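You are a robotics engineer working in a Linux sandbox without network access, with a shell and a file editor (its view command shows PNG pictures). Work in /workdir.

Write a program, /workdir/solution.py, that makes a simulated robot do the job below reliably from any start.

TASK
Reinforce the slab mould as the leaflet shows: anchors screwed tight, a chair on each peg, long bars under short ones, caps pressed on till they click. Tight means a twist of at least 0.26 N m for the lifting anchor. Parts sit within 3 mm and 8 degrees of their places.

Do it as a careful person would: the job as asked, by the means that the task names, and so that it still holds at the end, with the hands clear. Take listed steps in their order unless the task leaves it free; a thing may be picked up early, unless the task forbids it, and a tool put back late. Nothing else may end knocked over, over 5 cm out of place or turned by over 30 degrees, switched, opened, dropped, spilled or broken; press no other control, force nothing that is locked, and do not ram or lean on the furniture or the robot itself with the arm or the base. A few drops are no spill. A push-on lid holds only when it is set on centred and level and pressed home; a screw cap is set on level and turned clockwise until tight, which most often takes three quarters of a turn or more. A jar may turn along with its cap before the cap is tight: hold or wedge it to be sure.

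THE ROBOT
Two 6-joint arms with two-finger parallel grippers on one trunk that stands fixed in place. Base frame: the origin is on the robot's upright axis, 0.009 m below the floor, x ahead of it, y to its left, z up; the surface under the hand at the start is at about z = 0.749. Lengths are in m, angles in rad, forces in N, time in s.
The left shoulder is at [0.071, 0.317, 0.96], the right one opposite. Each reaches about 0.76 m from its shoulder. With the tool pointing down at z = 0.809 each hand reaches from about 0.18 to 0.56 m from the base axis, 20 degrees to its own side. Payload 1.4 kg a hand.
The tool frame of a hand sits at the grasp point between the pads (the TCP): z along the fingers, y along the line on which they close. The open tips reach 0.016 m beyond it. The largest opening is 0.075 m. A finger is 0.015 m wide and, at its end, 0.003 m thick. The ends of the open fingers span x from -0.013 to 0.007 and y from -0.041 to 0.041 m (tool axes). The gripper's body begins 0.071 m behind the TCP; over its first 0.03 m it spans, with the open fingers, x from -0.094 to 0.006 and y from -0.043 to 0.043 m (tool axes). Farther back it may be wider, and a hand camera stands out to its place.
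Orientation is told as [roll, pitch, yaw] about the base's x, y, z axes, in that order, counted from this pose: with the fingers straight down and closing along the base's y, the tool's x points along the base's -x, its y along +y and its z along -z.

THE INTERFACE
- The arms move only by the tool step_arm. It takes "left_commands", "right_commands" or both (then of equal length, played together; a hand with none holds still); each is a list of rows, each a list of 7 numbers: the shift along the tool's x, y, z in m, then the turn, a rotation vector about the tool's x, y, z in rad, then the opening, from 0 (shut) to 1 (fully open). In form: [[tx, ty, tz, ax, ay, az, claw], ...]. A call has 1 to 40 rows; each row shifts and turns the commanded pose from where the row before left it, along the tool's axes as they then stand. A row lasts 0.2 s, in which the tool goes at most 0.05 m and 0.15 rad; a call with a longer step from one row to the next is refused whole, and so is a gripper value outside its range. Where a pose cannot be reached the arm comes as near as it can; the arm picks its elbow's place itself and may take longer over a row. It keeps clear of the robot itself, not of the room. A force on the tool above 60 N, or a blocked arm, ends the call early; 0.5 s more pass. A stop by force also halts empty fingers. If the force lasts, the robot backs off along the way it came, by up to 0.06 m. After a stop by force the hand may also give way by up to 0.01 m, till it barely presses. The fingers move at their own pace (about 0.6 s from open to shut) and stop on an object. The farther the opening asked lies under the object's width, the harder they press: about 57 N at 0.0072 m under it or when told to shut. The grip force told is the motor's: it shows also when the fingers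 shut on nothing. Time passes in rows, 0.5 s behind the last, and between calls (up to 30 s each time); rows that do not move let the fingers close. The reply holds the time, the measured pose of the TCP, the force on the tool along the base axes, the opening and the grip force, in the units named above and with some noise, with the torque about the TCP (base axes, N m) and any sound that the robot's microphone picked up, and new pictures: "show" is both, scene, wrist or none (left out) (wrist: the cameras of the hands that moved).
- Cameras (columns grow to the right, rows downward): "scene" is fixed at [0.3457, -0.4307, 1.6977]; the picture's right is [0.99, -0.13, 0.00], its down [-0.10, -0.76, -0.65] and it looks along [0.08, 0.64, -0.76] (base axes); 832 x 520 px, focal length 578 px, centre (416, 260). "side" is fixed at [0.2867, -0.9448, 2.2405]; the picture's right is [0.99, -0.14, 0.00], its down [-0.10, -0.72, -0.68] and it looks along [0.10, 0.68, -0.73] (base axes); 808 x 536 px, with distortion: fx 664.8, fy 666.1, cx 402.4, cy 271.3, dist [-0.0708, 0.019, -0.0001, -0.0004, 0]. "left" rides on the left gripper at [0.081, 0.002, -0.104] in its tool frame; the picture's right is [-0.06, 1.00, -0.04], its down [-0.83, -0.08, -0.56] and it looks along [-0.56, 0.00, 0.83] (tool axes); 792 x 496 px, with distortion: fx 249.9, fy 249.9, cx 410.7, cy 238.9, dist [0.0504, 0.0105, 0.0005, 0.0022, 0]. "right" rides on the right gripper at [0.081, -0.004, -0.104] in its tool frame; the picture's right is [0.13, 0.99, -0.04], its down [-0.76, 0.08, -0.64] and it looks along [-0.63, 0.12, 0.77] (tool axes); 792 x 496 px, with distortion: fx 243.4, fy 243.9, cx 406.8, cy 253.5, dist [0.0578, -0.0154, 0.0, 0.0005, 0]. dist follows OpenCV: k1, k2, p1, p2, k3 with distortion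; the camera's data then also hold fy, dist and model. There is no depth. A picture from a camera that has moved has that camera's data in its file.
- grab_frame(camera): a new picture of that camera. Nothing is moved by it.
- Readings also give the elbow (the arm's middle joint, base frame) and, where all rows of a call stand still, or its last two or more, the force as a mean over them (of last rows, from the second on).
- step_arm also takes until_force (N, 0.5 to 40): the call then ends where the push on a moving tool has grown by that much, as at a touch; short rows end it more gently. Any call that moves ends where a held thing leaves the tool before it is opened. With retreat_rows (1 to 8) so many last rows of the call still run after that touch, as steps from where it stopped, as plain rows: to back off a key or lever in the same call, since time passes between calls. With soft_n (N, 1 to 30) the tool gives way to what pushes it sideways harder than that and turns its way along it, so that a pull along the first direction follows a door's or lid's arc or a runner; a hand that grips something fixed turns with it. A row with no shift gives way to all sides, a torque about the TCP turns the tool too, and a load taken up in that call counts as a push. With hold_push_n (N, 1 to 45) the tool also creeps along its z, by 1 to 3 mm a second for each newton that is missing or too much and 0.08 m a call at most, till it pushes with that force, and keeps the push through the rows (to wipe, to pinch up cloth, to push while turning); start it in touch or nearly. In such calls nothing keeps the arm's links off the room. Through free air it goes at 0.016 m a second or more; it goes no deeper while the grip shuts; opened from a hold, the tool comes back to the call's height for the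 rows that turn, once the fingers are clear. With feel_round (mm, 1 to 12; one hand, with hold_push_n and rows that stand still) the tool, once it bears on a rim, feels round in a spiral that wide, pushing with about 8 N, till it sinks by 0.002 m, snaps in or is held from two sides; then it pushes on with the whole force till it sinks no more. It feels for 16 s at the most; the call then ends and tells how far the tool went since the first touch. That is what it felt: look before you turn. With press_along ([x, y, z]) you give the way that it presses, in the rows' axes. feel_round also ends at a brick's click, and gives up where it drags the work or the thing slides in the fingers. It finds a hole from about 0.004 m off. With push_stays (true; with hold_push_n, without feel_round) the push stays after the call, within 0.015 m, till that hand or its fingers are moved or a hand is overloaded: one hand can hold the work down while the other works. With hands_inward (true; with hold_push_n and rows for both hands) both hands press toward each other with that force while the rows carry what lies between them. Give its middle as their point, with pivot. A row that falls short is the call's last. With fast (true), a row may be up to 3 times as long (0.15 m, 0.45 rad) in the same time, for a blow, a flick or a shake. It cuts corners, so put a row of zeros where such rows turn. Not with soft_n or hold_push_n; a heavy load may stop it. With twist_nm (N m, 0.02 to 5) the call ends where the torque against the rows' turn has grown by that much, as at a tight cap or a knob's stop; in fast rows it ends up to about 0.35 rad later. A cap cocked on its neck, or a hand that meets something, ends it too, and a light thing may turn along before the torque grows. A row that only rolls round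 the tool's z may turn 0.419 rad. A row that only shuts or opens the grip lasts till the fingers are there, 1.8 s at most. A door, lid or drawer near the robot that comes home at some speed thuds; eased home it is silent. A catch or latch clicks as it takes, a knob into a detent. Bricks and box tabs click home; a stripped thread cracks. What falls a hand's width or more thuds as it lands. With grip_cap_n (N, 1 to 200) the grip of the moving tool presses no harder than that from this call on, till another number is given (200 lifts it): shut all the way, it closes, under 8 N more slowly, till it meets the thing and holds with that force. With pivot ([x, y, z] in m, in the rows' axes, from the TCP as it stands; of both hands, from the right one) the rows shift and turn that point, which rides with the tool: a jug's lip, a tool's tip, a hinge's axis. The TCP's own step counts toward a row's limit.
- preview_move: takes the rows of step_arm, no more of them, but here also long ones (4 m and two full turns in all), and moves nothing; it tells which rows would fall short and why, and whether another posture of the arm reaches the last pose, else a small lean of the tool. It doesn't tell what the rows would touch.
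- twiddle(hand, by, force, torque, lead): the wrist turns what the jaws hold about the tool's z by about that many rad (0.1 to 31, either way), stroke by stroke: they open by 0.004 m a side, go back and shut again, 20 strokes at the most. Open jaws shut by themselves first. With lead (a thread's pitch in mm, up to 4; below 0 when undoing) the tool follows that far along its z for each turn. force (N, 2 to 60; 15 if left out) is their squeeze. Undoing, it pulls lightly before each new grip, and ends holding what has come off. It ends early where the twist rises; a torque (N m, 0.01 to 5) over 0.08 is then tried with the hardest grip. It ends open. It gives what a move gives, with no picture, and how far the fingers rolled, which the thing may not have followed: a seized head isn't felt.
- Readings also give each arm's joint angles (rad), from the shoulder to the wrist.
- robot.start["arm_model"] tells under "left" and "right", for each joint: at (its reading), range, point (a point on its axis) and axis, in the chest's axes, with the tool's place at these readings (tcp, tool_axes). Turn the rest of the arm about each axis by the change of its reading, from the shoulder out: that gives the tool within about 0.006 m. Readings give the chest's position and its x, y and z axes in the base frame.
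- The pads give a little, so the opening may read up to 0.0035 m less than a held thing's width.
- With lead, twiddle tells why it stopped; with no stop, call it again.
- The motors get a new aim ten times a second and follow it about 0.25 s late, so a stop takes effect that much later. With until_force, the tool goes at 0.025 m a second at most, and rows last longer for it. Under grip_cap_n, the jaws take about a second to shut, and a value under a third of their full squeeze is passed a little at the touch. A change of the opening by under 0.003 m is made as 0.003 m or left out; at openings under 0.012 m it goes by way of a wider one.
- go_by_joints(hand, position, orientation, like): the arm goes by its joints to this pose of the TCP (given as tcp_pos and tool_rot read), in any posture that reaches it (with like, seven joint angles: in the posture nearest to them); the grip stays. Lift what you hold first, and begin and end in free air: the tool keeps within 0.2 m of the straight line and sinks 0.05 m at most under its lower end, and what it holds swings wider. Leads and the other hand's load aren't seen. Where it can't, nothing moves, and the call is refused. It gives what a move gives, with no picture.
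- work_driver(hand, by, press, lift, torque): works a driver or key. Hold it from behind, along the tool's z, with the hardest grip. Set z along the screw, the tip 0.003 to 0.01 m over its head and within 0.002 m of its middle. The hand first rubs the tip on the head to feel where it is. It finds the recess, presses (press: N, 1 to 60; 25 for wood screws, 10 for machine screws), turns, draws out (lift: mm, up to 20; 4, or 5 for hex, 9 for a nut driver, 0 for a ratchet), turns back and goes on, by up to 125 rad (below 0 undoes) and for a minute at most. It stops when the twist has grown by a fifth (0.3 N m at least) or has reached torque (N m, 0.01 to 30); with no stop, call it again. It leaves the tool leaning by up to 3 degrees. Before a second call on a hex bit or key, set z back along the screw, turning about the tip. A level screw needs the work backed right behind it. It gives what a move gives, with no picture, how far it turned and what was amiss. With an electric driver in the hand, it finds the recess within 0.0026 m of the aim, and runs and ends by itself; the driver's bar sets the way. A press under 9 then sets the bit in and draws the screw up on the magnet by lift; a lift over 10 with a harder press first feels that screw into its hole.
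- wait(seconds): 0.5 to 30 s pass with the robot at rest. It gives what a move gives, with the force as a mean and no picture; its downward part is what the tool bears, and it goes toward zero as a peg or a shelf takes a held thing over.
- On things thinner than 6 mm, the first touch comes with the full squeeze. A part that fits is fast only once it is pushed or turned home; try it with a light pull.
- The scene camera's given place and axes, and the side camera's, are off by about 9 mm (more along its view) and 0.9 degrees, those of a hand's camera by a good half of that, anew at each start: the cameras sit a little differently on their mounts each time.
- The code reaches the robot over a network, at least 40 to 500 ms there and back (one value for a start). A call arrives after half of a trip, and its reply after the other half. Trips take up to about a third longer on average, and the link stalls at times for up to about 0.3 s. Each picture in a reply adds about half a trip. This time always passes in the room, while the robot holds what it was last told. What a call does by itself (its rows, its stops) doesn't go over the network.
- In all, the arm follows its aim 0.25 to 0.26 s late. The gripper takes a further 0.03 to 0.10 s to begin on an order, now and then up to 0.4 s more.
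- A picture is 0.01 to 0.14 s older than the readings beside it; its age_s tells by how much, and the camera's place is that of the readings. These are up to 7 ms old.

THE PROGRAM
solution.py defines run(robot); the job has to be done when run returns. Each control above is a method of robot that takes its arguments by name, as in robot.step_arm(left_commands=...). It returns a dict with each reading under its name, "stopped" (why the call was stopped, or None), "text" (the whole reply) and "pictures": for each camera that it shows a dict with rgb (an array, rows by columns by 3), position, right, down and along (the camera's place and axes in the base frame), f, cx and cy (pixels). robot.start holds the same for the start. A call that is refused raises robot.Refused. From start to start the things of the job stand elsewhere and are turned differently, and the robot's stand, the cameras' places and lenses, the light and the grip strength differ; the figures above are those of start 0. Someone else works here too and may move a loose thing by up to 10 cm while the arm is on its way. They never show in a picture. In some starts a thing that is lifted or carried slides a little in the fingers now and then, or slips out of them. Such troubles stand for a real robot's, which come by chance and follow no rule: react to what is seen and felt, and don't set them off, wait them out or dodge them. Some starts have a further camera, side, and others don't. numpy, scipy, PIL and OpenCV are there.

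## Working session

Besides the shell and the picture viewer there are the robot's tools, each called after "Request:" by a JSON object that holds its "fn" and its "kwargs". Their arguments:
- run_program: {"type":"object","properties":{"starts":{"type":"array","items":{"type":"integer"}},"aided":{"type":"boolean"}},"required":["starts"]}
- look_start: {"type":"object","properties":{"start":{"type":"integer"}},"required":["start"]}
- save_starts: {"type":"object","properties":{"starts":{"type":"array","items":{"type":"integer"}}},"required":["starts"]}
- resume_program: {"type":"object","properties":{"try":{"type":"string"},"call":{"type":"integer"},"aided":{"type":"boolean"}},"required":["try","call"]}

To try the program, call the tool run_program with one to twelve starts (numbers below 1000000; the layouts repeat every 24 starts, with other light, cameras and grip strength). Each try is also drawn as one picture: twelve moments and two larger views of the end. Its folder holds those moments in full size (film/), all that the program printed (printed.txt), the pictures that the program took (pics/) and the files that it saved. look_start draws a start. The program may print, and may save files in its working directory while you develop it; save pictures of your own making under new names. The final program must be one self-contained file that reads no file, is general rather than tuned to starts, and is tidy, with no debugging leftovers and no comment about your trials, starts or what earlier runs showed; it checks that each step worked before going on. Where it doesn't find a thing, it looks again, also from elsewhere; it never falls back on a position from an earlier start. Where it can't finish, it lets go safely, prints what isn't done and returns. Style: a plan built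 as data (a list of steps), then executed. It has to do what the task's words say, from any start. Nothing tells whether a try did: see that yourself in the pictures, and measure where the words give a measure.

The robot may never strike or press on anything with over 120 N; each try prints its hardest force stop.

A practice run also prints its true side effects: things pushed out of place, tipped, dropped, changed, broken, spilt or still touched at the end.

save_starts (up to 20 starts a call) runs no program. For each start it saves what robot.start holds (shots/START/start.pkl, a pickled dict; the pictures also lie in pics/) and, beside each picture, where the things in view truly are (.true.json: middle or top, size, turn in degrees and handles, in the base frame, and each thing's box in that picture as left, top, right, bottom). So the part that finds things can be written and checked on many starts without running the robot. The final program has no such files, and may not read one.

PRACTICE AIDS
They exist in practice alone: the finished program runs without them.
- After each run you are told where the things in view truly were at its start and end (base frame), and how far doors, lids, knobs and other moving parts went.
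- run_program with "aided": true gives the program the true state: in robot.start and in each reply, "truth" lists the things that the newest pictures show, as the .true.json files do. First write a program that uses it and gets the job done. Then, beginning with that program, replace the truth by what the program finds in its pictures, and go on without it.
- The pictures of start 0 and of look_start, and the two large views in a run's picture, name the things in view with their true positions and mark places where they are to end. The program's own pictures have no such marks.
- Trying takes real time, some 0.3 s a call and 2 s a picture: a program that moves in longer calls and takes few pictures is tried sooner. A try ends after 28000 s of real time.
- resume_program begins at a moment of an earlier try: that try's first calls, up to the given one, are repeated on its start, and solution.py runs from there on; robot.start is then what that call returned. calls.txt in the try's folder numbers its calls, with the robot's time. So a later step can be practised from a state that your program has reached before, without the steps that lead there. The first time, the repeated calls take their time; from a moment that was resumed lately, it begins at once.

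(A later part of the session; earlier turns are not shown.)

View /workdir/v/m2.png

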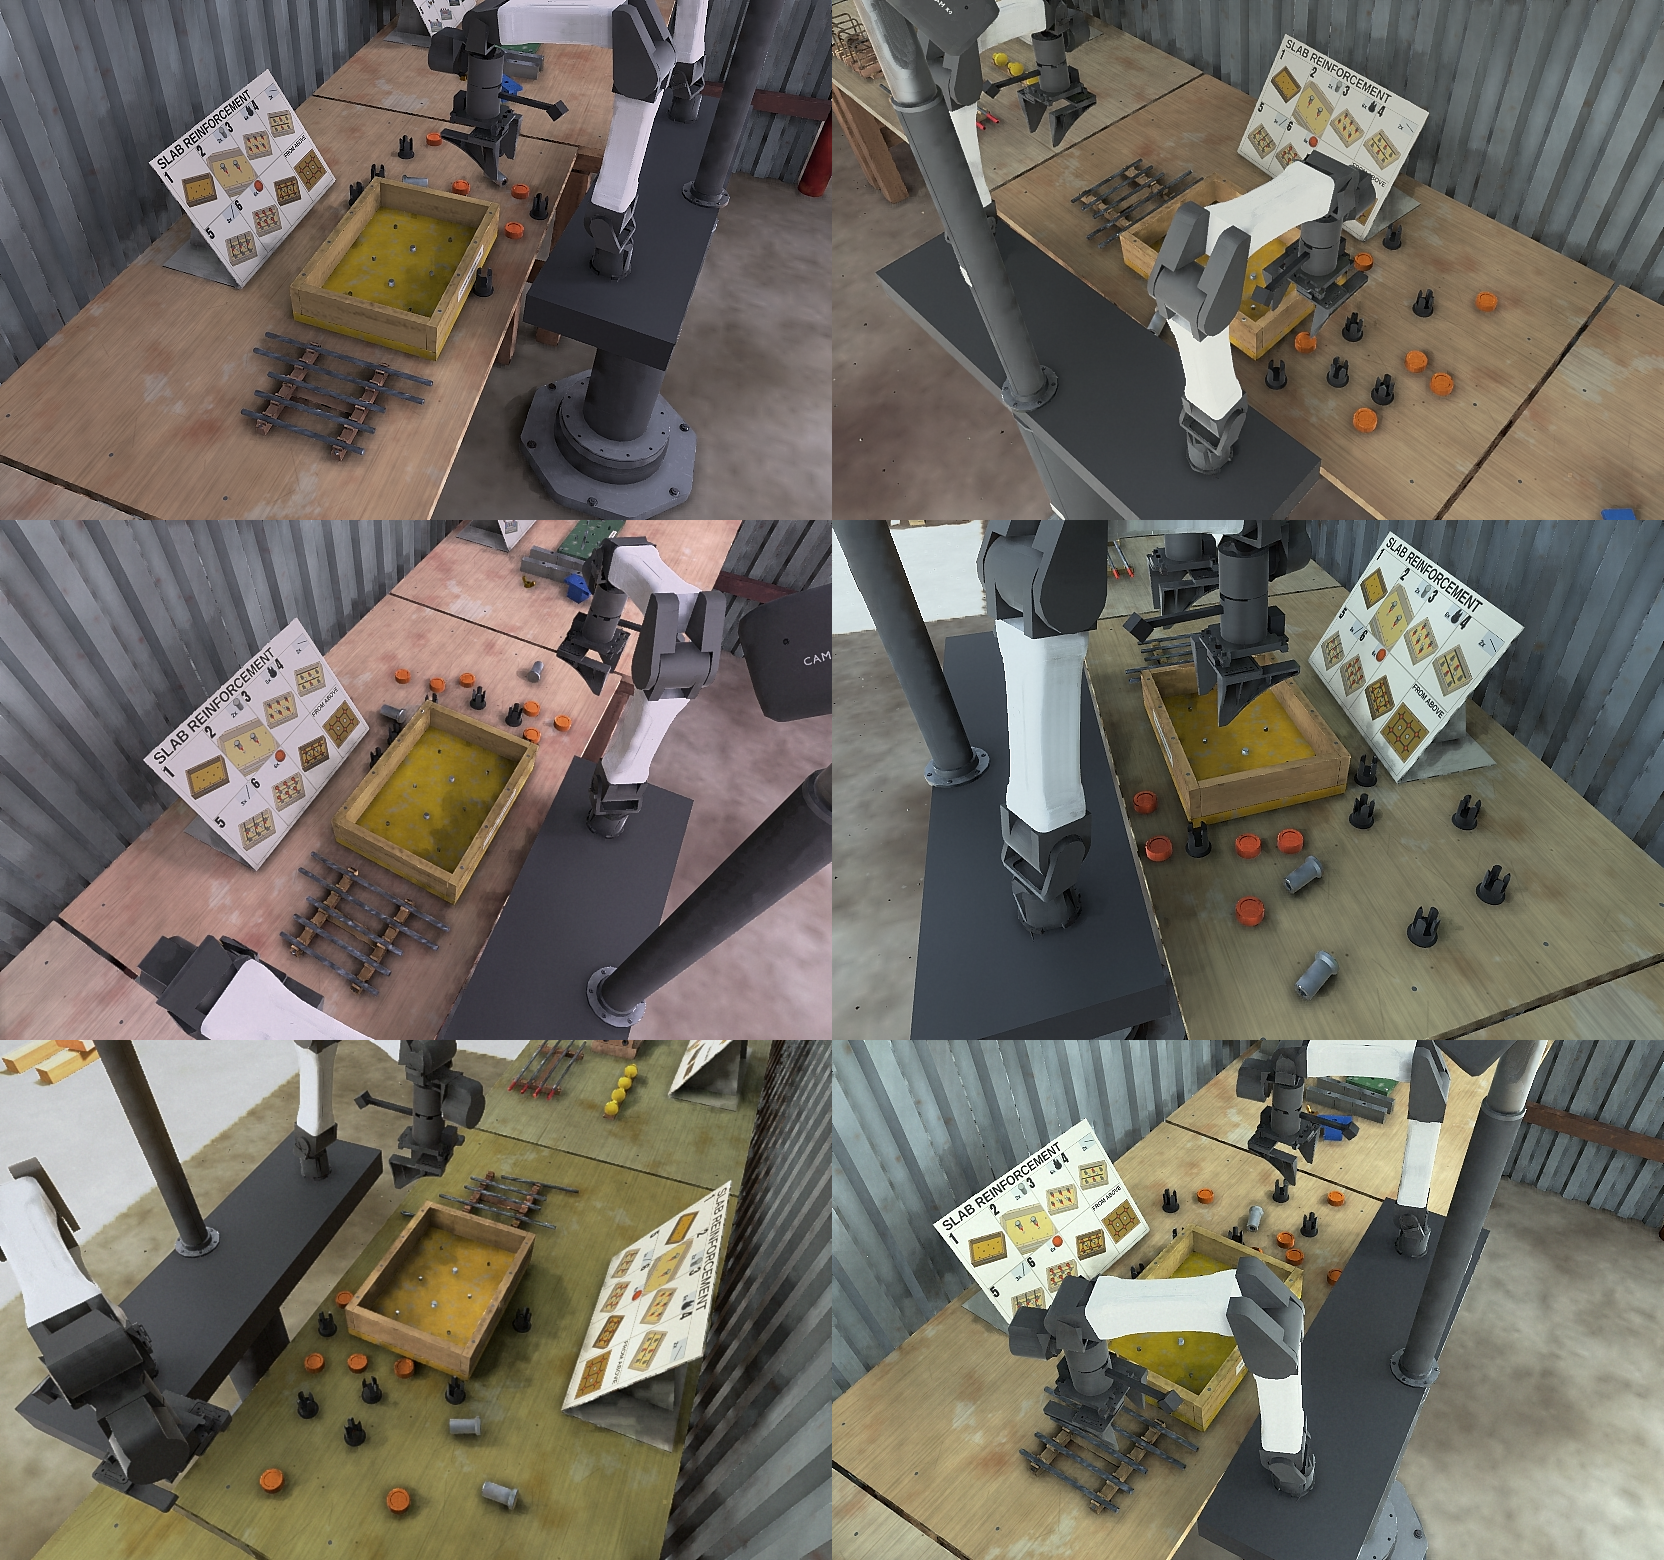

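View /workdir/v/m3.png

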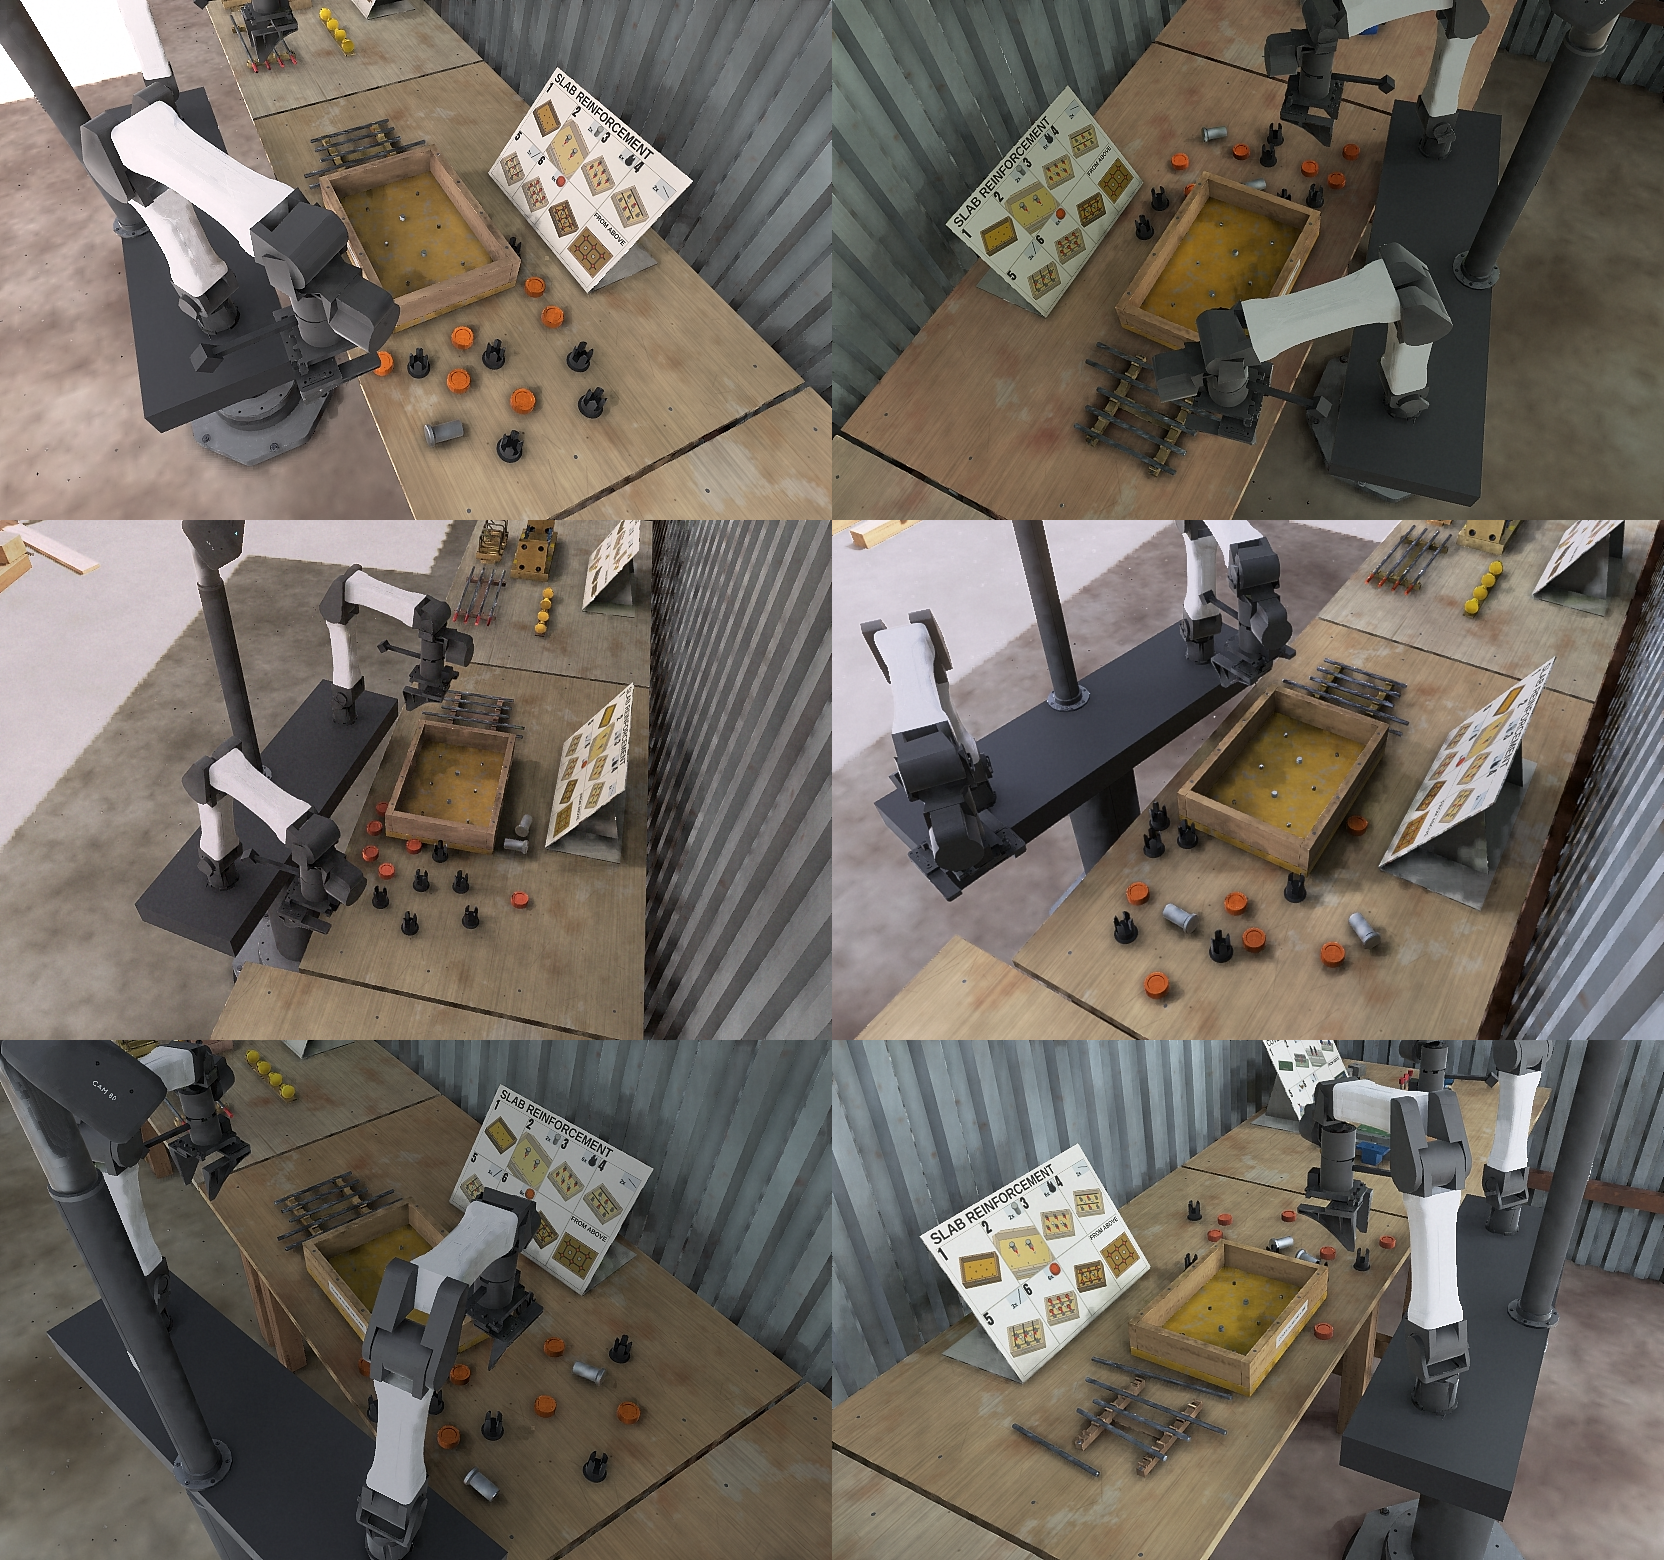

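View /workdir/v/m4.png

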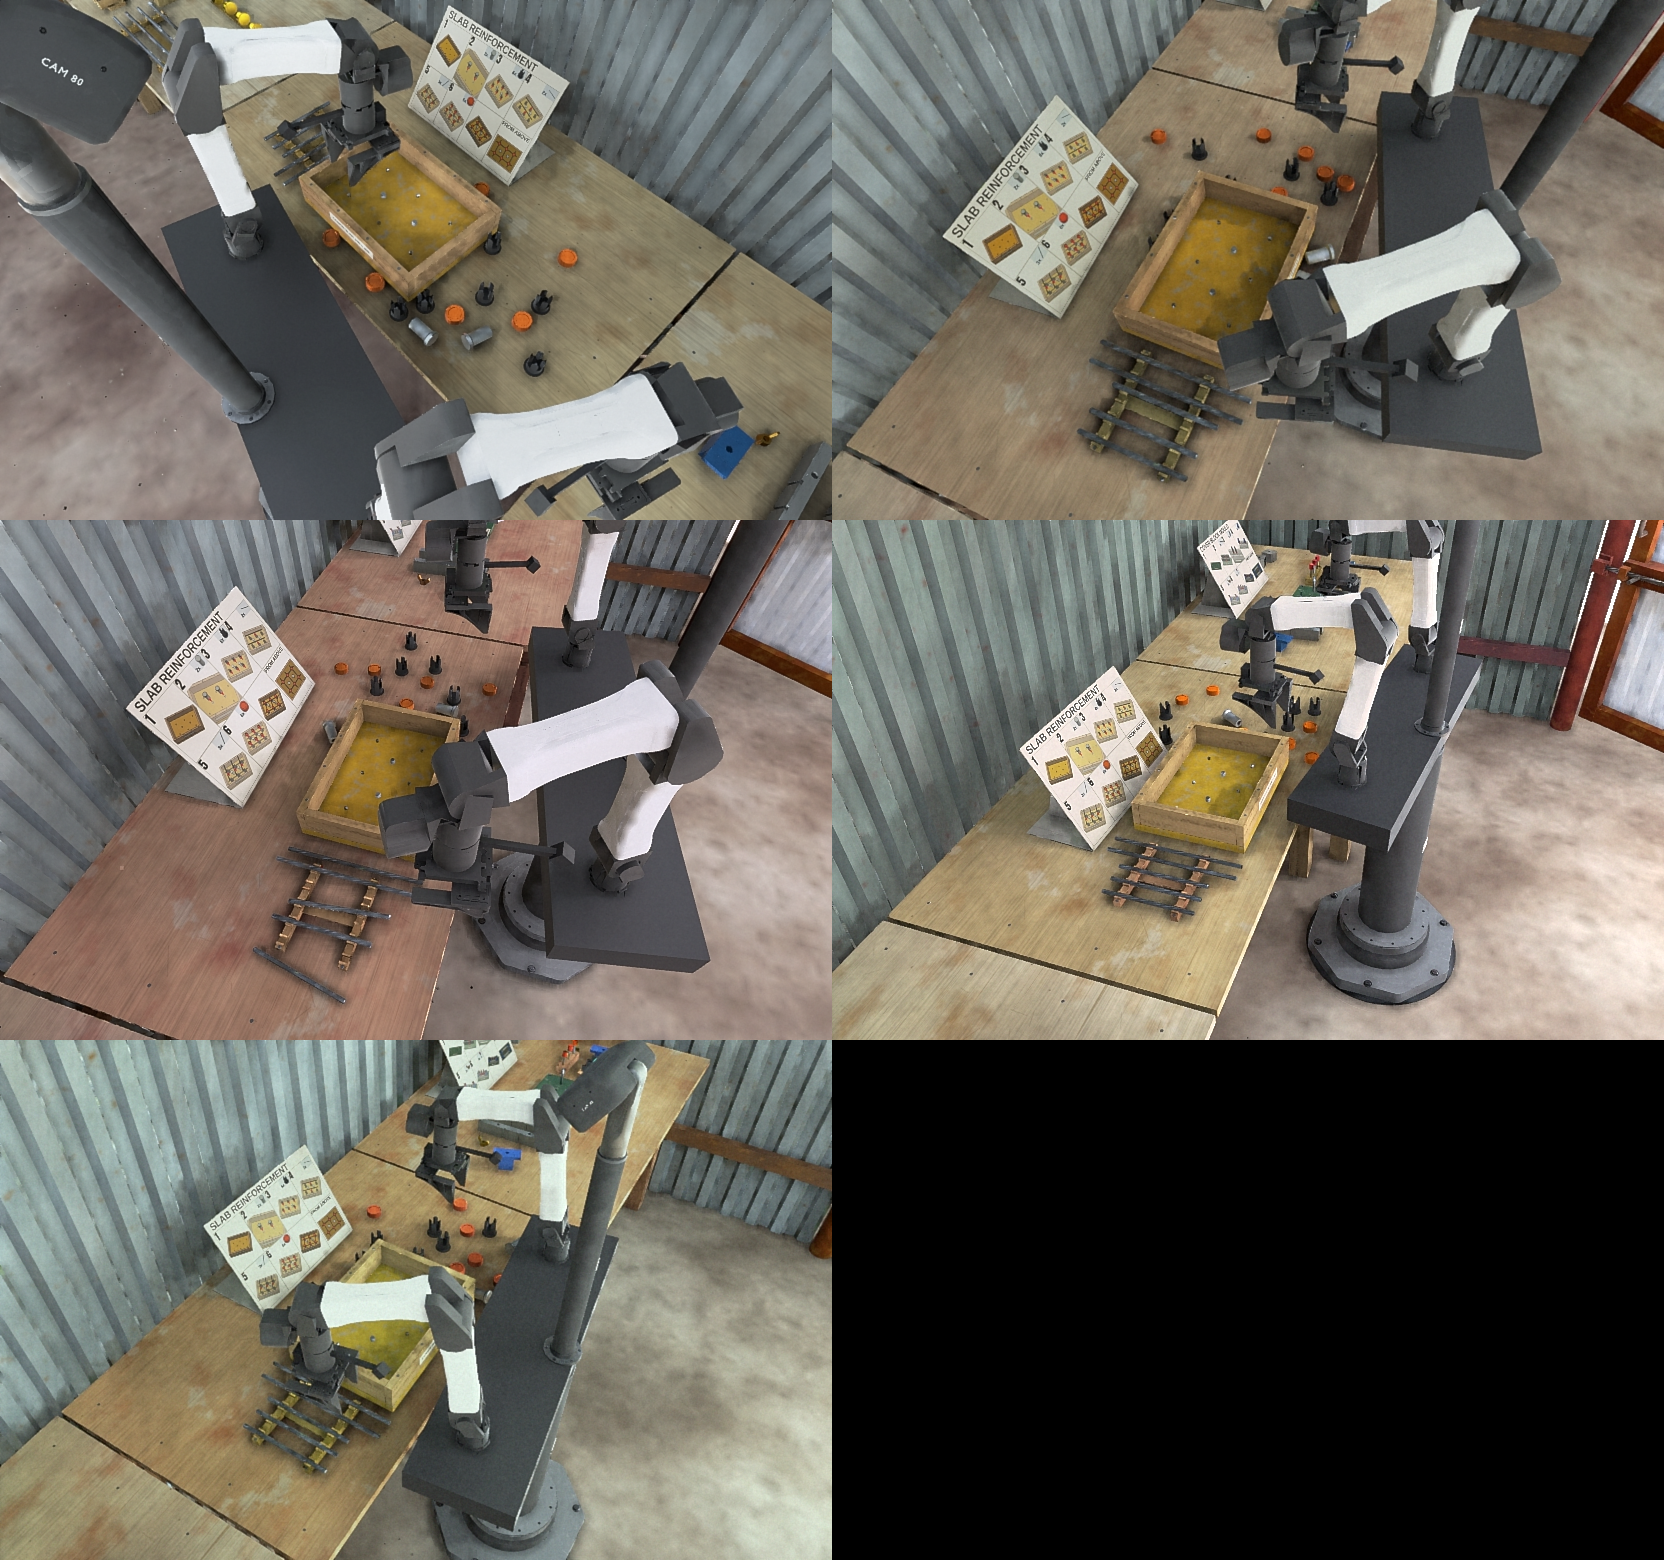

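```bash
cd /workdir; mkdir -p dev; cat > dev/common.py <<'EOF'
import json,pickle,numpy as np,cv2
def load(s):
    st=pickle.load(open(f'/workdir/shots/{s}/start.pkl','rb'))
    d=json.load(open(f'/workdir/shots/{s}/pics/000_scene.true.json'))
    th=[v for v in d.values() if isinstance(v,list)][0]
    return st,th
def proj(p,P):
    P=np.asarray(P,float); d=P-np.asarray(p['position'])
    z=d@np.asarray(p['along']); x=d@np.asarray(p['right'])/z; y=d@np.asarray(p['down'])/z
    if 'dist' in p:
        k1,k2,p1,p2,k3=p['dist']; r2=x*x+y*y; k=1+k1*r2+k2*r2**2+k3*r2**3
        x,y=x*k+2*p1*x*y+p2*(r2+2*x*x), y*k+p1*(r2+2*y*y)+2*p2*x*y
    return np.stack([p['f']*x+p['cx'],p.get('fy',p['f'])*y+p['cy']],-1)
EOF
cat > dev/top.py <<'EOF'
from common import *
tiles=[]
for s in range(24):
    st,th=load(s); z=min(t['foot_top_z'][0] for t in th)
    res=0.004
    ys=np.arange(1.0,-0.7,-res); xs=np.arange(0.95,-0.05,-res)
    Y,X=np.meshgrid(ys,xs); P=np.stack([X,Y,np.full_like(X,z)],-1)
    p=st['pictures']['scene']; uv=proj(p,P).astype(np.float32)
    im=cv2.remap(p['rgb'],uv[...,0],uv[...,1],cv2.INTER_LINEAR)
    f=lambda x,y:(int((1.0-y)/res),int((0.95-x)/res))
    for sy in (.3,-.3):
        cv2.circle(im,f(.06,sy),4,(255,0,0),-1); cv2.circle(im,f(.06,sy),int(.5/res),(255,0,0),1)
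    for t in th: cv2.circle(im,f(*t['centre'][:2]),2,(0,255,255),-1)
    cv2.putText(im,str(s),(5,20),0,0.7,(255,255,0),2)
    tiles.append(im)
    d=[(t['name'][-3:],round(np.hypot(t['centre'][0]-.06,t['centre'][1]-.3),2),round(np.hypot(t['centre'][0]-.06,t['centre'][1]+.3),2)) for t in th]
    print(s,'far',max(min(a,b) for _,a,b in d),'near',min(min(a,b) for _,a,b in d),'barsL',[float(a) for n,a,b in d if n=='bar'], 'yaw',[t['yaw'] for t in th if 'ribbed' in t['name']],[round(t['centre'][2]-z,3) for t in th if 'ribbed' in t['name']])
W=np.vstack([np.hstack(tiles[i*4:i*4+4]) for i in range(6)])
cv2.imwrite('/workdir/v/top.png',W[...,::-1])
EOF
cd dev; python3 top.py
```

```text
0 far 0.72 near 0.25 barsL [0.57, 0.54, 0.5, 0.48, 0.45] yaw [-76.0, -76.0, -76.0, -76.0, -76.0] [0.022, 0.022, 0.022, 0.022, 0.022]
1 far 0.64 near 0.18 barsL [0.52, 0.49, 0.46, 0.44, 0.41] yaw [-96.0, -96.0, -96.0, -96.0, -96.0] [0.022, 0.022, 0.022, 0.022, 0.022]
2 far 0.69 near 0.28 barsL [0.4, 0.38, 0.38, 0.37, 0.35] yaw [-93.0, -85.0, -85.0, -84.0, -84.0] [0.007, 0.022, 0.022, 0.022, 0.007]
3 far 0.56 near 0.22 barsL [0.48, 0.46, 0.43, 0.42, 0.4] yaw [-103.0, -103.0, -103.0, -103.0, -103.0] [0.022, 0.022, 0.022, 0.021, 0.021]
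4 far 0.7 near 0.18 barsL [0.7, 0.69, 0.67, 0.66, 0.65] yaw [-123.0, -123.0, -123.0, -123.0, -123.0] [0.022, 0.022, 0.022, 0.022, 0.022]
5 far 0.64 near 0.19 barsL [0.33, 0.32, 0.32, 0.32, 0.33] yaw [-85.0, -85.0, -85.0, -85.0, -85.0] [0.021, 0.021, 0.021, 0.021, 0.021]
6 far 0.65 near 0.21 barsL [0.5, 0.48, 0.46, 0.44, 0.43] yaw [-95.0, -95.0, -95.0, -95.0, -95.0] [0.02, 0.02, 0.02, 0.02, 0.02]
7 far 0.64 near 0.22 barsL [0.58, 0.55, 0.52, 0.49, 0.47] yaw [-84.0, -84.0, -84.0, -84.0, -84.0] [0.021, 0.021, 0.021, 0.021, 0.021]
8 far 0.68 near 0.24 barsL [0.41, 0.4, 0.4, 0.39, 0.4] yaw [-92.0, -92.0, -92.0, -92.0, -92.0] [0.021, 0.021, 0.021, 0.021, 0.021]
9 far 0.65 near 0.27 barsL [0.38, 0.39, 0.41, 0.43, 0.46] yaw [-92.0, -92.0, -92.0, -92.0, -92.0] [0.022, 0.022, 0.022, 0.022, 0.022]
10 far 0.63 near 0.22 barsL [0.39, 0.37, 0.36, 0.35, 0.34] yaw [-90.0, -90.0, -90.0, -90.0, -90.0] [0.02, 0.02, 0.02, 0.02, 0.02]
11 far 0.58 near 0.27 barsL [0.55, 0.46, 0.44, 0.42, 0.34] yaw [94.0, -93.0, -93.0, -92.0, -92.0] [0.007, 0.022, 0.022, 0.022, 0.007]
12 far 0.61 near 0.15 barsL [0.4, 0.38, 0.37, 0.36, 0.36] yaw [-93.0, -93.0, -93.0, -93.0, -93.0] [0.022, 0.022, 0.022, 0.022, 0.022]
13 far 0.66 near 0.28 barsL [0.43, 0.44, 0.45, 0.47, 0.49] yaw [-91.0, -91.0, -91.0, -91.0, -91.0] [0.022, 0.022, 0.022, 0.022, 0.022]
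14 far 0.65 near 0.19 barsL [0.5, 0.48, 0.46, 0.45, 0.44] yaw [-102.0, -102.0, -102.0, -102.0, -102.0] [0.021, 0.021, 0.021, 0.021, 0.021]
15 far 0.67 near 0.27 barsL [0.45, 0.43, 0.4, 0.38, 0.36] yaw [-81.0, -81.0, -81.0, -81.0, -81.0] [0.021, 0.021, 0.021, 0.021, 0.021]
16 far 0.7 near 0.32 barsL [0.4, 0.37, 0.35, 0.34, 0.33] yaw [-78.0, -78.0, -78.0, -78.0, -78.0] [0.022, 0.022, 0.022, 0.022, 0.022]
17 far 0.61 near 0.3 barsL [0.58, 0.56, 0.54, 0.52, 0.51] yaw [-104.0, -104.0, -104.0, -104.0, -104.0] [0.021, 0.021, 0.021, 0.021, 0.021]
18 far 0.74 near 0.25 barsL [0.61, 0.5, 0.48, 0.46, 0.49] yaw [-98.0, -99.0, -92.0, -92.0, -87.0] [0.007, 0.022, 0.022, 0.022, 0.007]
19 far 0.68 near 0.18 barsL [0.47, 0.45, 0.42, 0.4, 0.38] yaw [-78.0, -78.0, -78.0, -78.0, -78.0] [0.021, 0.021, 0.021, 0.021, 0.021]
20 far 0.69 near 0.2 barsL [0.58, 0.56, 0.52, 0.52, 0.5] yaw [-105.0, -105.0, -105.0, -105.0, -105.0] [0.022, 0.022, 0.022, 0.022, 0.022]
21 far 0.62 near 0.2 barsL [0.56, 0.52, 0.48, 0.47, 0.48] yaw [-112.0, -101.0, -94.0, -100.0, -101.0] [0.006, 0.021, 0.021, 0.006, 0.021]
22 far 0.71 near 0.32 barsL [0.54, 0.51, 0.48, 0.45, 0.43] yaw [-81.0, -81.0, -81.0, -81.0, -81.0] [0.021, 0.021, 0.021, 0.021, 0.021]
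23 far 0.57 near 0.13 barsL [0.41, 0.39, 0.38, 0.37, 0.37] yaw [-97.0, -97.0, -97.0, -97.0, -97.0] [0.022, 0.022, 0.022, 0.022, 0.022]
```

View /workdir/v/top.png

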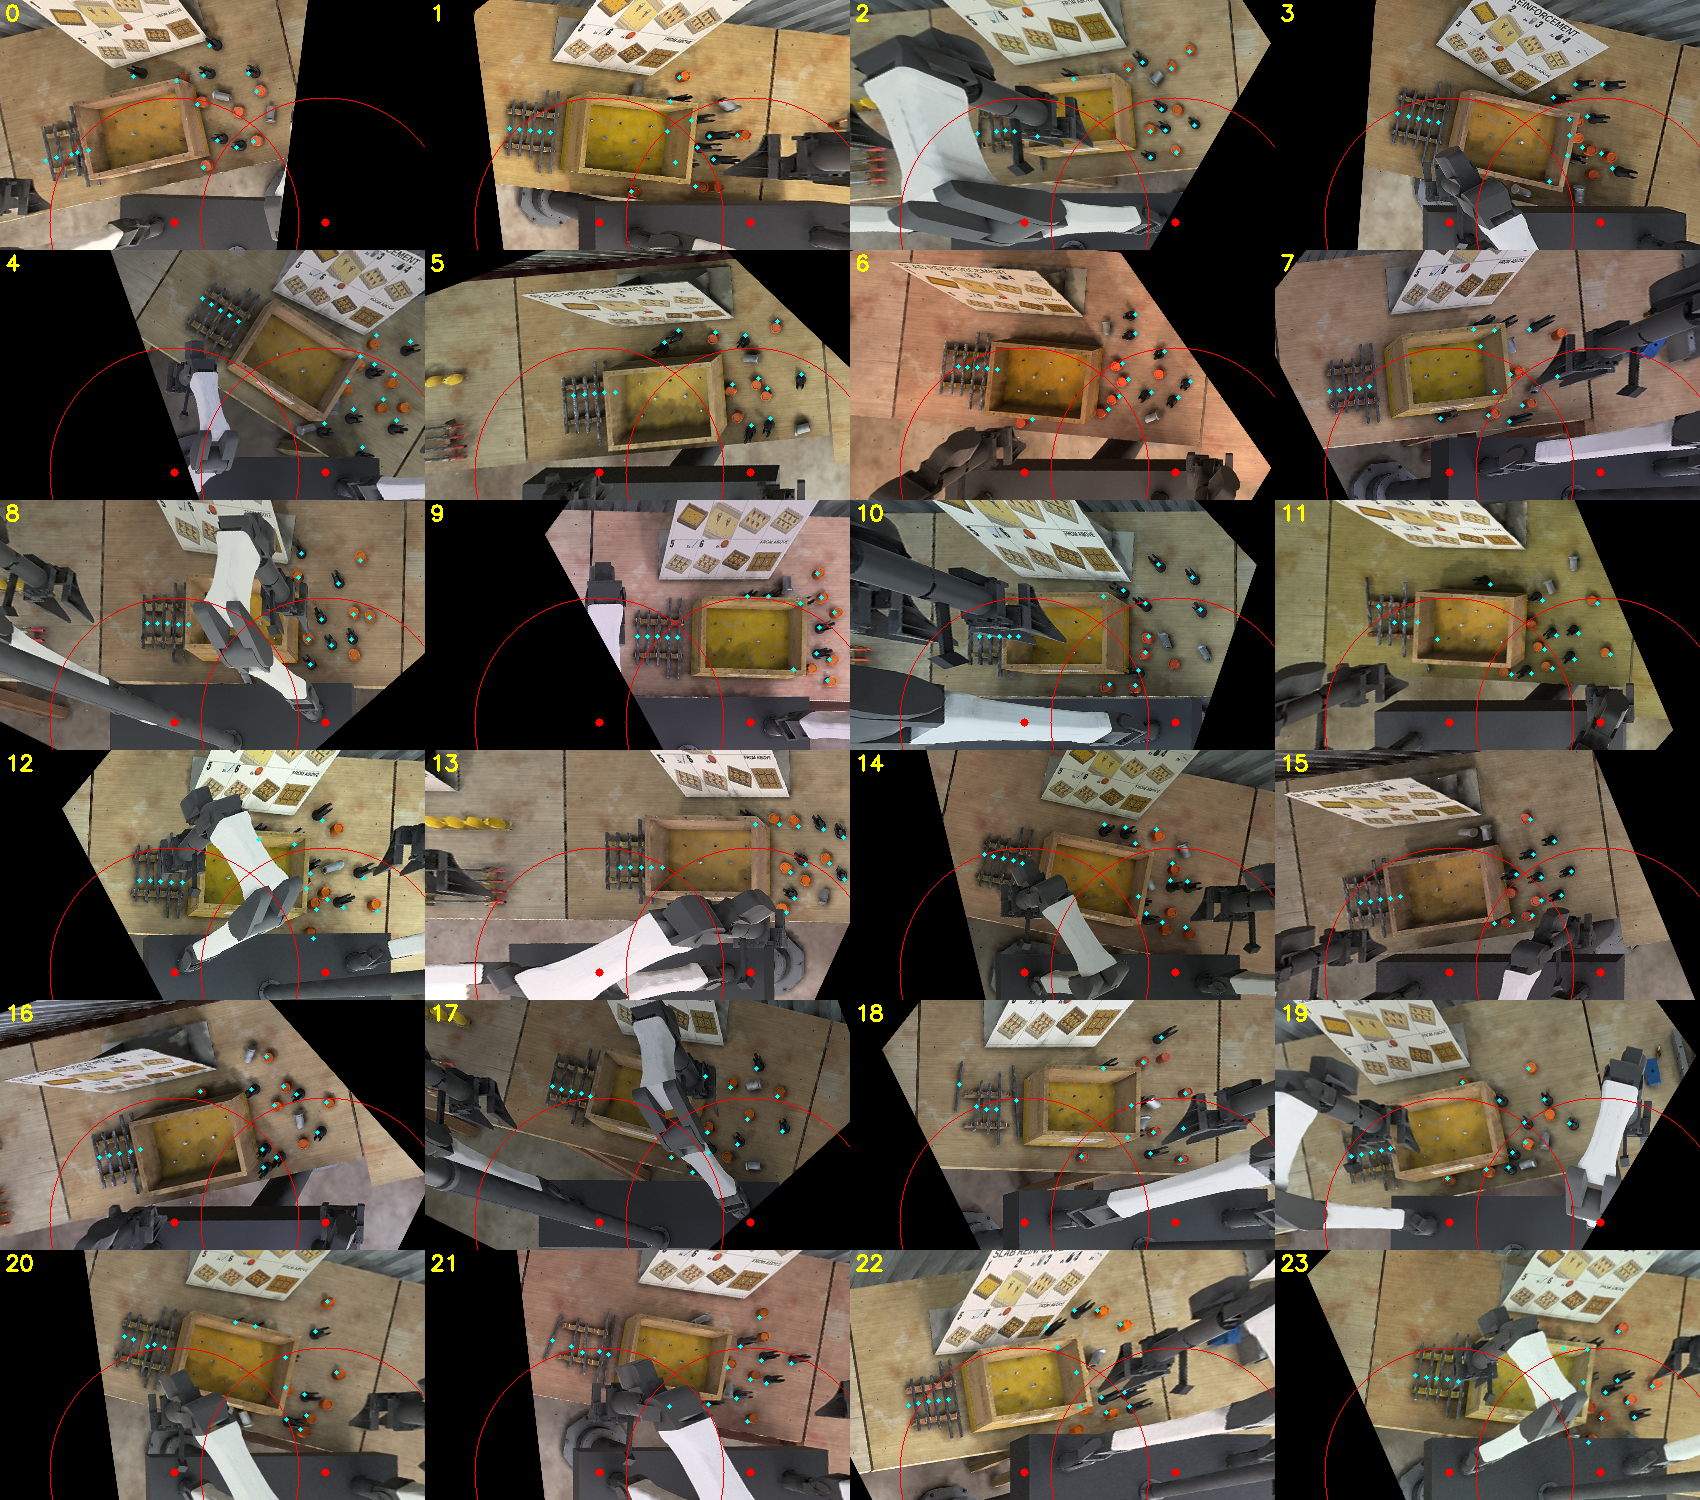

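Request:
{"fn": "save_starts", "kwargs": {"starts": [24,25,42,48,66,28,100018]}}

```text
shots/24: start.pkl, pics/000_scene.true.json, pics/000_right.true.json, pics/000_left.true.json, pics/000_side.true.json
shots/25: start.pkl, pics/000_scene.true.json, pics/000_right.true.json, pics/000_left.true.json, pics/000_side.true.json
shots/42: start.pkl, pics/000_scene.true.json, pics/000_right.true.json, pics/000_left.true.json, pics/000_side.true.json
shots/48: start.pkl, pics/000_scene.true.json, pics/000_right.true.json, pics/000_left.true.json, pics/000_side.true.json
shots/66: start.pkl, pics/000_scene.true.json, pics/000_right.true.json, pics/000_left.true.json, pics/000_side.true.json
shots/28: start.pkl, pics/000_scene.true.json, pics/000_right.true.json, pics/000_left.true.json, pics/000_side.true.json
shots/100018: start.pkl, pics/000_scene.true.json, pics/000_right.true.json, pics/000_left.true.json, pics/000_side.true.json
```

```bash
cd /workdir/dev; python3 -c "
from common import *
for s in [0,24,48,1,25,18,42,66,4,28,10,100018]:
    st,th=load(s)
    print(s,list(st['pictures']),st['pictures']['scene']['position'],st['left_tcp_pos'],[t['size'][2] for t in th if 'long' in t['name']][0], st['pictures']['left']['f'], st['pictures']['left']['rgb'].shape)
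    print('   ',[(t['name'][-3:],)+tuple(t['centre'][:2]) for t in th])
"; python3 -c "
import importlib
for m in ['mujoco','torch','sklearn','matplotlib','numba','skimage','jax']:
    print(m, importlib.util.find_spec(m) is not None)
"; which gcc g++ cc clang; python3 --version; df -h /workdir
```

```text
0 ['scene', 'right', 'left', 'side'] [ 0.3457 -0.4307  1.6977] [0.1649, 0.5445, 1.0032] 0.333 249.9 (496, 792, 3)
    [('air', 0.649, 0.188), ('air', 0.657, 0.005), ('air', 0.645, 0.468), ('air', 0.766, 0.164), ('air', 0.386, 0.129), ('air', 0.361, 0.053), ('bar', 0.307, 0.817), ('bar', 0.319, 0.773), ('bar', 0.33, 0.716), ('bar', 0.339, 0.692), ('bar', 0.35, 0.648), ('cap', 0.382, -0.013), ('cap', 0.583, -0.024), ('cap', 0.627, 0.293), ('cap', 0.532, 0.212), ('cap', 0.278, 0.187)]
24 ['scene', 'right', 'left', 'side'] [ 0.2741 -0.6011  2.0072] [0.2855, 0.3301, 1.0024] 0.333 248.7 (496, 792, 3)
    [('air', 0.649, 0.188), ('air', 0.657, 0.005), ('air', 0.645, 0.468), ('air', 0.766, 0.164), ('air', 0.386, 0.129), ('air', 0.361, 0.053), ('bar', 0.307, 0.817), ('bar', 0.319, 0.773), ('bar', 0.33, 0.716), ('bar', 0.339, 0.692), ('bar', 0.35, 0.648), ('cap', 0.382, -0.013), ('cap', 0.583, -0.024), ('cap', 0.627, 0.293), ('cap', 0.532, 0.212), ('cap', 0.278, 0.187)]
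48 ['scene', 'right', 'left', 'side'] [ 0.2166 -0.3956  1.7041] [0.2288, 0.3182, 1.0016] 0.333 232.1 (496, 792, 3)
    [('air', 0.569, 0.111), ('air', 0.657, 0.005), ('air', 0.645, 0.468), ('air', 0.766, 0.164), ('air', 0.386, 0.129), ('air', 0.361, 0.053), ('bar', 0.307, 0.817), ('bar', 0.319, 0.773), ('bar', 0.33, 0.716), ('bar', 0.339, 0.692), ('bar', 0.35, 0.648), ('cap', 0.382, -0.013), ('cap', 0.583, -0.024), ('cap', 0.627, 0.293), ('cap', 0.518, 0.184), ('cap', 0.278, 0.187)]
1 ['scene', 'right', 'left', 'side'] [0.3298 1.0091 1.4471] [0.2834, 0.1753, 0.9958] 0.321 283.2 (496, 792, 3)
    [('air', 0.542, 0.02), ('air', 0.469, -0.065), ('air', 0.359, -0.091), ('air', 0.298, -0.002), ('air', 0.311, -0.154), ('air', 0.405, -0.136), ('bar', 0.438, 0.663), ('bar', 0.433, 0.622), ('bar', 0.428, 0.579), ('bar', 0.424, 0.54), ('bar', 0.419, 0.499), ('cap', 0.424, 0.031), ('cap', 0.64, -0.018), ('cap', 0.409, -0.249), ('cap', 0.185, 0.175), ('cap', 0.206, -0.081)]
25 ['scene', 'right', 'left', 'side'] [0.135  1.1487 1.827 ] [0.3291, 0.2198, 0.9961] 0.321 280.0 (496, 792, 3)
    [('air', 0.542, 0.02), ('air', 0.469, -0.065), ('air', 0.359, -0.091), ('air', 0.298, -0.002), ('air', 0.311, -0.154), ('air', 0.405, -0.136), ('bar', 0.438, 0.663), ('bar', 0.433, 0.622), ('bar', 0.428, 0.579), ('bar', 0.424, 0.54), ('bar', 0.419, 0.499), ('cap', 0.424, 0.031), ('cap', 0.64, -0.018), ('cap', 0.409, -0.249), ('cap', 0.185, 0.175), ('cap', 0.206, -0.081)]
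18 ['scene', 'right', 'left', 'side'] [-0.0454  1.1632  1.6223] [0.2648, 0.0709, 0.9903] 0.293 217.2 (496, 792, 3)
    [('air', 0.526, -0.126), ('air', 0.4, -0.109), ('air', 0.675, -0.013), ('air', 0.438, -0.333), ('air', 0.334, -0.201), ('air', 0.798, -0.244), ('bar', 0.612, 0.56), ('bar', 0.524, 0.495), ('bar', 0.512, 0.453), ('bar', 0.51, 0.413), ('bar', 0.548, 0.333), ('cap', 0.422, -0.213), ('cap', 0.31, -0.322), ('cap', 0.7, -0.172), ('cap', 0.577, -0.341), ('cap', 0.323, 0.074)]
42 ['scene', 'right', 'left', 'side'] [-0.0243  1.3444  2.1267] [0.2634, 0.0784, 0.99] 0.293 254.4 (496, 792, 3)
    [('air', 0.526, -0.127), ('air', 0.4, -0.109), ('air', 0.675, -0.013), ('air', 0.438, -0.333), ('air', 0.334, -0.201), ('air', 0.798, -0.244), ('bar', 0.612, 0.563), ('bar', 0.524, 0.495), ('bar', 0.512, 0.453), ('bar', 0.51, 0.413), ('bar', 0.548, 0.333), ('cap', 0.422, -0.213), ('cap', 0.31, -0.322), ('cap', 0.7, -0.172), ('cap', 0.576, -0.341), ('cap', 0.323, 0.073)]
66 ['scene', 'right', 'left', 'side'] [0.1852 1.0501 1.907 ] [0.2779, 0.4369, 0.9884] 0.293 274.6 (496, 792, 3)
    [('air', 0.526, -0.126), ('air', 0.4, -0.109), ('air', 0.675, -0.013), ('air', 0.438, -0.333), ('air', 0.334, -0.201), ('air', 0.798, -0.244), ('bar', 0.612, 0.56), ('bar', 0.524, 0.495), ('bar', 0.512, 0.453), ('bar', 0.51, 0.413), ('bar', 0.548, 0.333), ('cap', 0.422, -0.213), ('cap', 0.31, -0.322), ('cap', 0.7, -0.172), ('cap', 0.577, -0.341), ('cap', 0.323, 0.074)]
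4 ['scene', 'right', 'left', 'side'] [0.2734 0.5634 2.0046] [0.3976, 0.3016, 0.884] 0.33 258.8 (496, 792, 3)
    [('air', 0.492, -0.497), ('air', 0.16, -0.451), ('air', 0.268, -0.584), ('air', 0.256, -0.297), ('air', 0.584, -0.642), ('air', 0.31, -0.412), ('bar', 0.756, 0.19), ('bar', 0.733, 0.155), ('bar', 0.71, 0.119), ('bar', 0.687, 0.083), ('bar', 0.664, 0.047), ('cap', 0.426, -0.391), ('cap', 0.451, -0.576), ('cap', 0.608, -0.504), ('cap', 0.352, -0.532), ('cap', 0.525, -0.443)]
28 ['scene', 'right', 'left', 'side'] [0.2315 0.7537 1.8727] [0.3168, 0.3474, 1.0001] 0.33 245.0 (496, 792, 3)
    [('air', 0.492, -0.497), ('air', 0.272, -0.548), ('air', 0.594, -0.643), ('air', 0.256, -0.297), ('air', 0.317, -0.36), ('air', 0.3, -0.422), ('bar', 0.756, 0.19), ('bar', 0.733, 0.155), ('bar', 0.71, 0.119), ('bar', 0.687, 0.083), ('bar', 0.664, 0.047), ('cap', 0.426, -0.391), ('cap', 0.451, -0.576), ('cap', 0.608, -0.504), ('cap', 0.352, -0.532), ('cap', 0.525, -0.443)]
10 ['scene', 'right', 'left', 'side'] [ 0.1288 -0.7687  1.4227] [0.3005, 0.1475, 0.9882] 0.304 225.0 (496, 792, 3)
    [('air', 0.587, -0.092), ('air', 0.691, -0.235), ('air', 0.534, -0.18), ('air', 0.51, -0.402), ('air', 0.268, -0.155), ('air', 0.64, -0.372), ('bar', 0.402, 0.482), ('bar', 0.402, 0.443), ('bar', 0.402, 0.404), ('bar', 0.402, 0.364), ('bar', 0.402, 0.325), ('cap', 0.211, -0.036), ('cap', 0.565, -0.012), ('cap', 0.21, -0.143), ('cap', 0.404, -0.193), ('cap', 0.34, -0.181)]
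100018 ['scene', 'right', 'left', 'side'] [ 0.6518 -0.6398  1.5677] [0.2997, 0.147, 0.989] 0.304 240.1 (496, 792, 3)
    [('air', 0.587, -0.092), ('air', 0.691, -0.235), ('air', 0.534, -0.18), ('air', 0.51, -0.402), ('air', 0.268, -0.155), ('air', 0.64, -0.372), ('bar', 0.402, 0.482), ('bar', 0.402, 0.443), ('bar', 0.402, 0.404), ('bar', 0.402, 0.364), ('bar', 0.402, 0.325), ('cap', 0.211, -0.036), ('cap', 0.565, -0.012), ('cap', 0.21, -0.143), ('cap', 0.404, -0.193), ('cap', 0.34, -0.181)]
Python 3.13.15
Filesystem      Size  Used Avail Use% Mounted on
/dev/vda        252G  1.7G   80G   2% /Traceback (most recent call last):
  File "<string>", line 4, in <module>
    print(m, importlib.util.find_spec(m) is not None)
             ^^^^^^^^^^^^^^
AttributeError: module 'importlib' has no attribute 'util'
which: no gcc in (/usr/local/sbin:/usr/local/bin:/usr/sbin:/usr/bin:/sbin:/bin)
which: no g++ in (/usr/local/sbin:/usr/local/bin:/usr/sbin:/usr/bin:/sbin:/bin)
which: no cc in (/usr/local/sbin:/usr/local/bin:/usr/sbin:/usr/bin:/sbin:/bin)
which: no clang in (/usr/local/sbin:/usr/local/bin:/usr/sbin:/usr/bin:/sbin:/bin)
```

```bash
cd /workdir/dev; python3 -c "
import importlib.util
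for m in ['mujoco','torch','sklearn','matplotlib','numba','skimage','jax']:
    print(m, importlib.util.find_spec(m) is not None)
"
cat > k0.py <<'EOF'
from common import *
from scipy.spatial.transform import Rotation as Rot
np.set_printoptions(precision=4,suppress=True)
for s in (0,3):
  st,_=load(s)
  for h in ('left','right'):
    m=st['arm_model'][h]
    P=np.array(m['point']);A=np.array(m['axis']);q=np.array(m['at']);tcp=np.array(m['tcp']);R=np.array(m['tool_axes'])
    tgt=[0,0,0,np.pi/2,0,np.pi/2,0]
    R=R.T if 0 else R
    for i in range(7):
        if i==2: continue
        r=Rot.from_rotvec(A[i]/np.linalg.norm(A[i])*(tgt[i]-q[i])).as_matrix()
        P[i+1:]=(P[i+1:]-P[i])@r.T+P[i];A[i+1:]=A[i+1:]@r.T;tcp=r@(tcp-P[i])+P[i];R=R@r.T
    print(h);print(np.hstack([P,A]));print(tcp);print(R)
    print(Rot.from_euler('xyz',st[h+'_tool_rot']).as_matrix()@np.diag([-1,1,-1]),np.array(m['tool_axes']).T, st['chest position'])
EOF
python3 k0.py
```

```text
mujoco True
torch False
sklearn False
matplotlib False
numba False
skimage False
jax False
left
[[ 0.06    0.3    -0.0409  0.      0.     -1.    ]
 [ 0.08    0.3     0.     -0.      1.      0.    ]
 [ 0.08    0.3     0.      0.      0.      0.    ]
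 [ 0.08    0.3     0.264  -0.      1.      0.    ]
 [ 0.325   0.3     0.324  -0.      1.      0.    ]
 [ 0.3991  0.3     0.3635  0.0001  0.      1.    ]
 [ 0.4343  0.3     0.3239 -1.     -0.      0.0001]]
[0.5653 0.3    0.2799]
[[-0.0001  0.0001 -1.    ]
 [ 0.      1.      0.0001]
 [ 1.      0.     -0.0001]]
[[-1.     -0.0039 -0.007 ]
 [-0.004   0.9999  0.011 ]
 [ 0.007   0.011  -0.9999]] [[-1.     -0.0038 -0.0065]
 [-0.0038  0.9999  0.0107]
 [ 0.0065  0.0107 -0.9999]] [0.0002, -0.0002, 0.9599]
right
[[ 0.06   -0.3    -0.0409  0.      0.      1.    ]
 [ 0.08   -0.3     0.      0.0001  1.      0.    ]
 [ 0.08   -0.3     0.      0.      0.      0.    ]
 [ 0.08   -0.2999  0.264   0.0001  1.     -0.    ]
 [ 0.3249 -0.3     0.324   0.0001  1.     -0.    ]
 [ 0.399  -0.3     0.3635 -0.0001  0.     -1.    ]
 [ 0.4343 -0.3001  0.324   1.     -0.     -0.0001]]
[ 0.5653 -0.3001  0.28  ]
[[-0.0001  0.     -1.    ]
 [ 0.      1.     -0.    ]
 [ 1.     -0.     -0.0001]]
[[-0.9999 -0.0021 -0.012 ]
 [-0.002   1.     -0.007 ]
 [ 0.012  -0.007  -0.9999]] [[-0.9999 -0.0014 -0.0115]
 [-0.0013  1.     -0.0072]
 [ 0.0115 -0.0072 -0.9999]] [0.0002, -0.0002, 0.9599]
left
[[ 0.06    0.3    -0.0409  0.      0.     -1.    ]
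 [ 0.0801  0.3     0.      0.      1.      0.    ]
 [ 0.0801  0.3     0.      0.      0.      0.    ]
 [ 0.0799  0.3     0.264   0.      1.     -0.    ]
 [ 0.325   0.2999  0.3241  0.      1.     -0.    ]
 [ 0.399   0.2999  0.3636  0.0001 -0.      1.    ]
 [ 0.4343  0.3     0.3241 -1.      0.0001  0.    ]]
[0.5653 0.3    0.2801]
[[-0.     -0.0001 -1.    ]
 [ 0.0001  1.     -0.0001]
 [ 1.     -0.0001 -0.    ]]
[[-1.    -0.004 -0.003]
 [-0.004  1.     0.005]
 [ 0.003  0.005 -1.   ]] [[-1.     -0.003  -0.0039]
 [-0.003   1.      0.0048]
 [ 0.0039  0.0048 -1.    ]] [-0.0, 0.0, 0.9601]
right
[[ 0.06   -0.3    -0.0409  0.      0.      1.    ]
 [ 0.08   -0.3     0.     -0.      1.      0.    ]
 [ 0.08   -0.3     0.      0.      0.      0.    ]
 [ 0.08   -0.2999  0.264  -0.      1.      0.    ]
 [ 0.325  -0.2999  0.324  -0.      1.     -0.    ]
 [ 0.399  -0.3     0.3635 -0.     -0.     -1.    ]
 [ 0.4343 -0.3     0.3239  1.      0.     -0.0001]]
[ 0.5654 -0.3     0.2799]
[[-0.      0.     -1.    ]
 [-0.      1.     -0.    ]
 [ 1.      0.     -0.0001]]
[[-1.      0.004   0.004 ]
 [ 0.004   0.9999 -0.01  ]
 [-0.004  -0.01   -0.9999]] [[-1.      0.004   0.0038]
 [ 0.004   0.9999 -0.0105]
 [-0.0039 -0.0105 -0.9999]] [-0.0, 0.0, 0.9601]
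```

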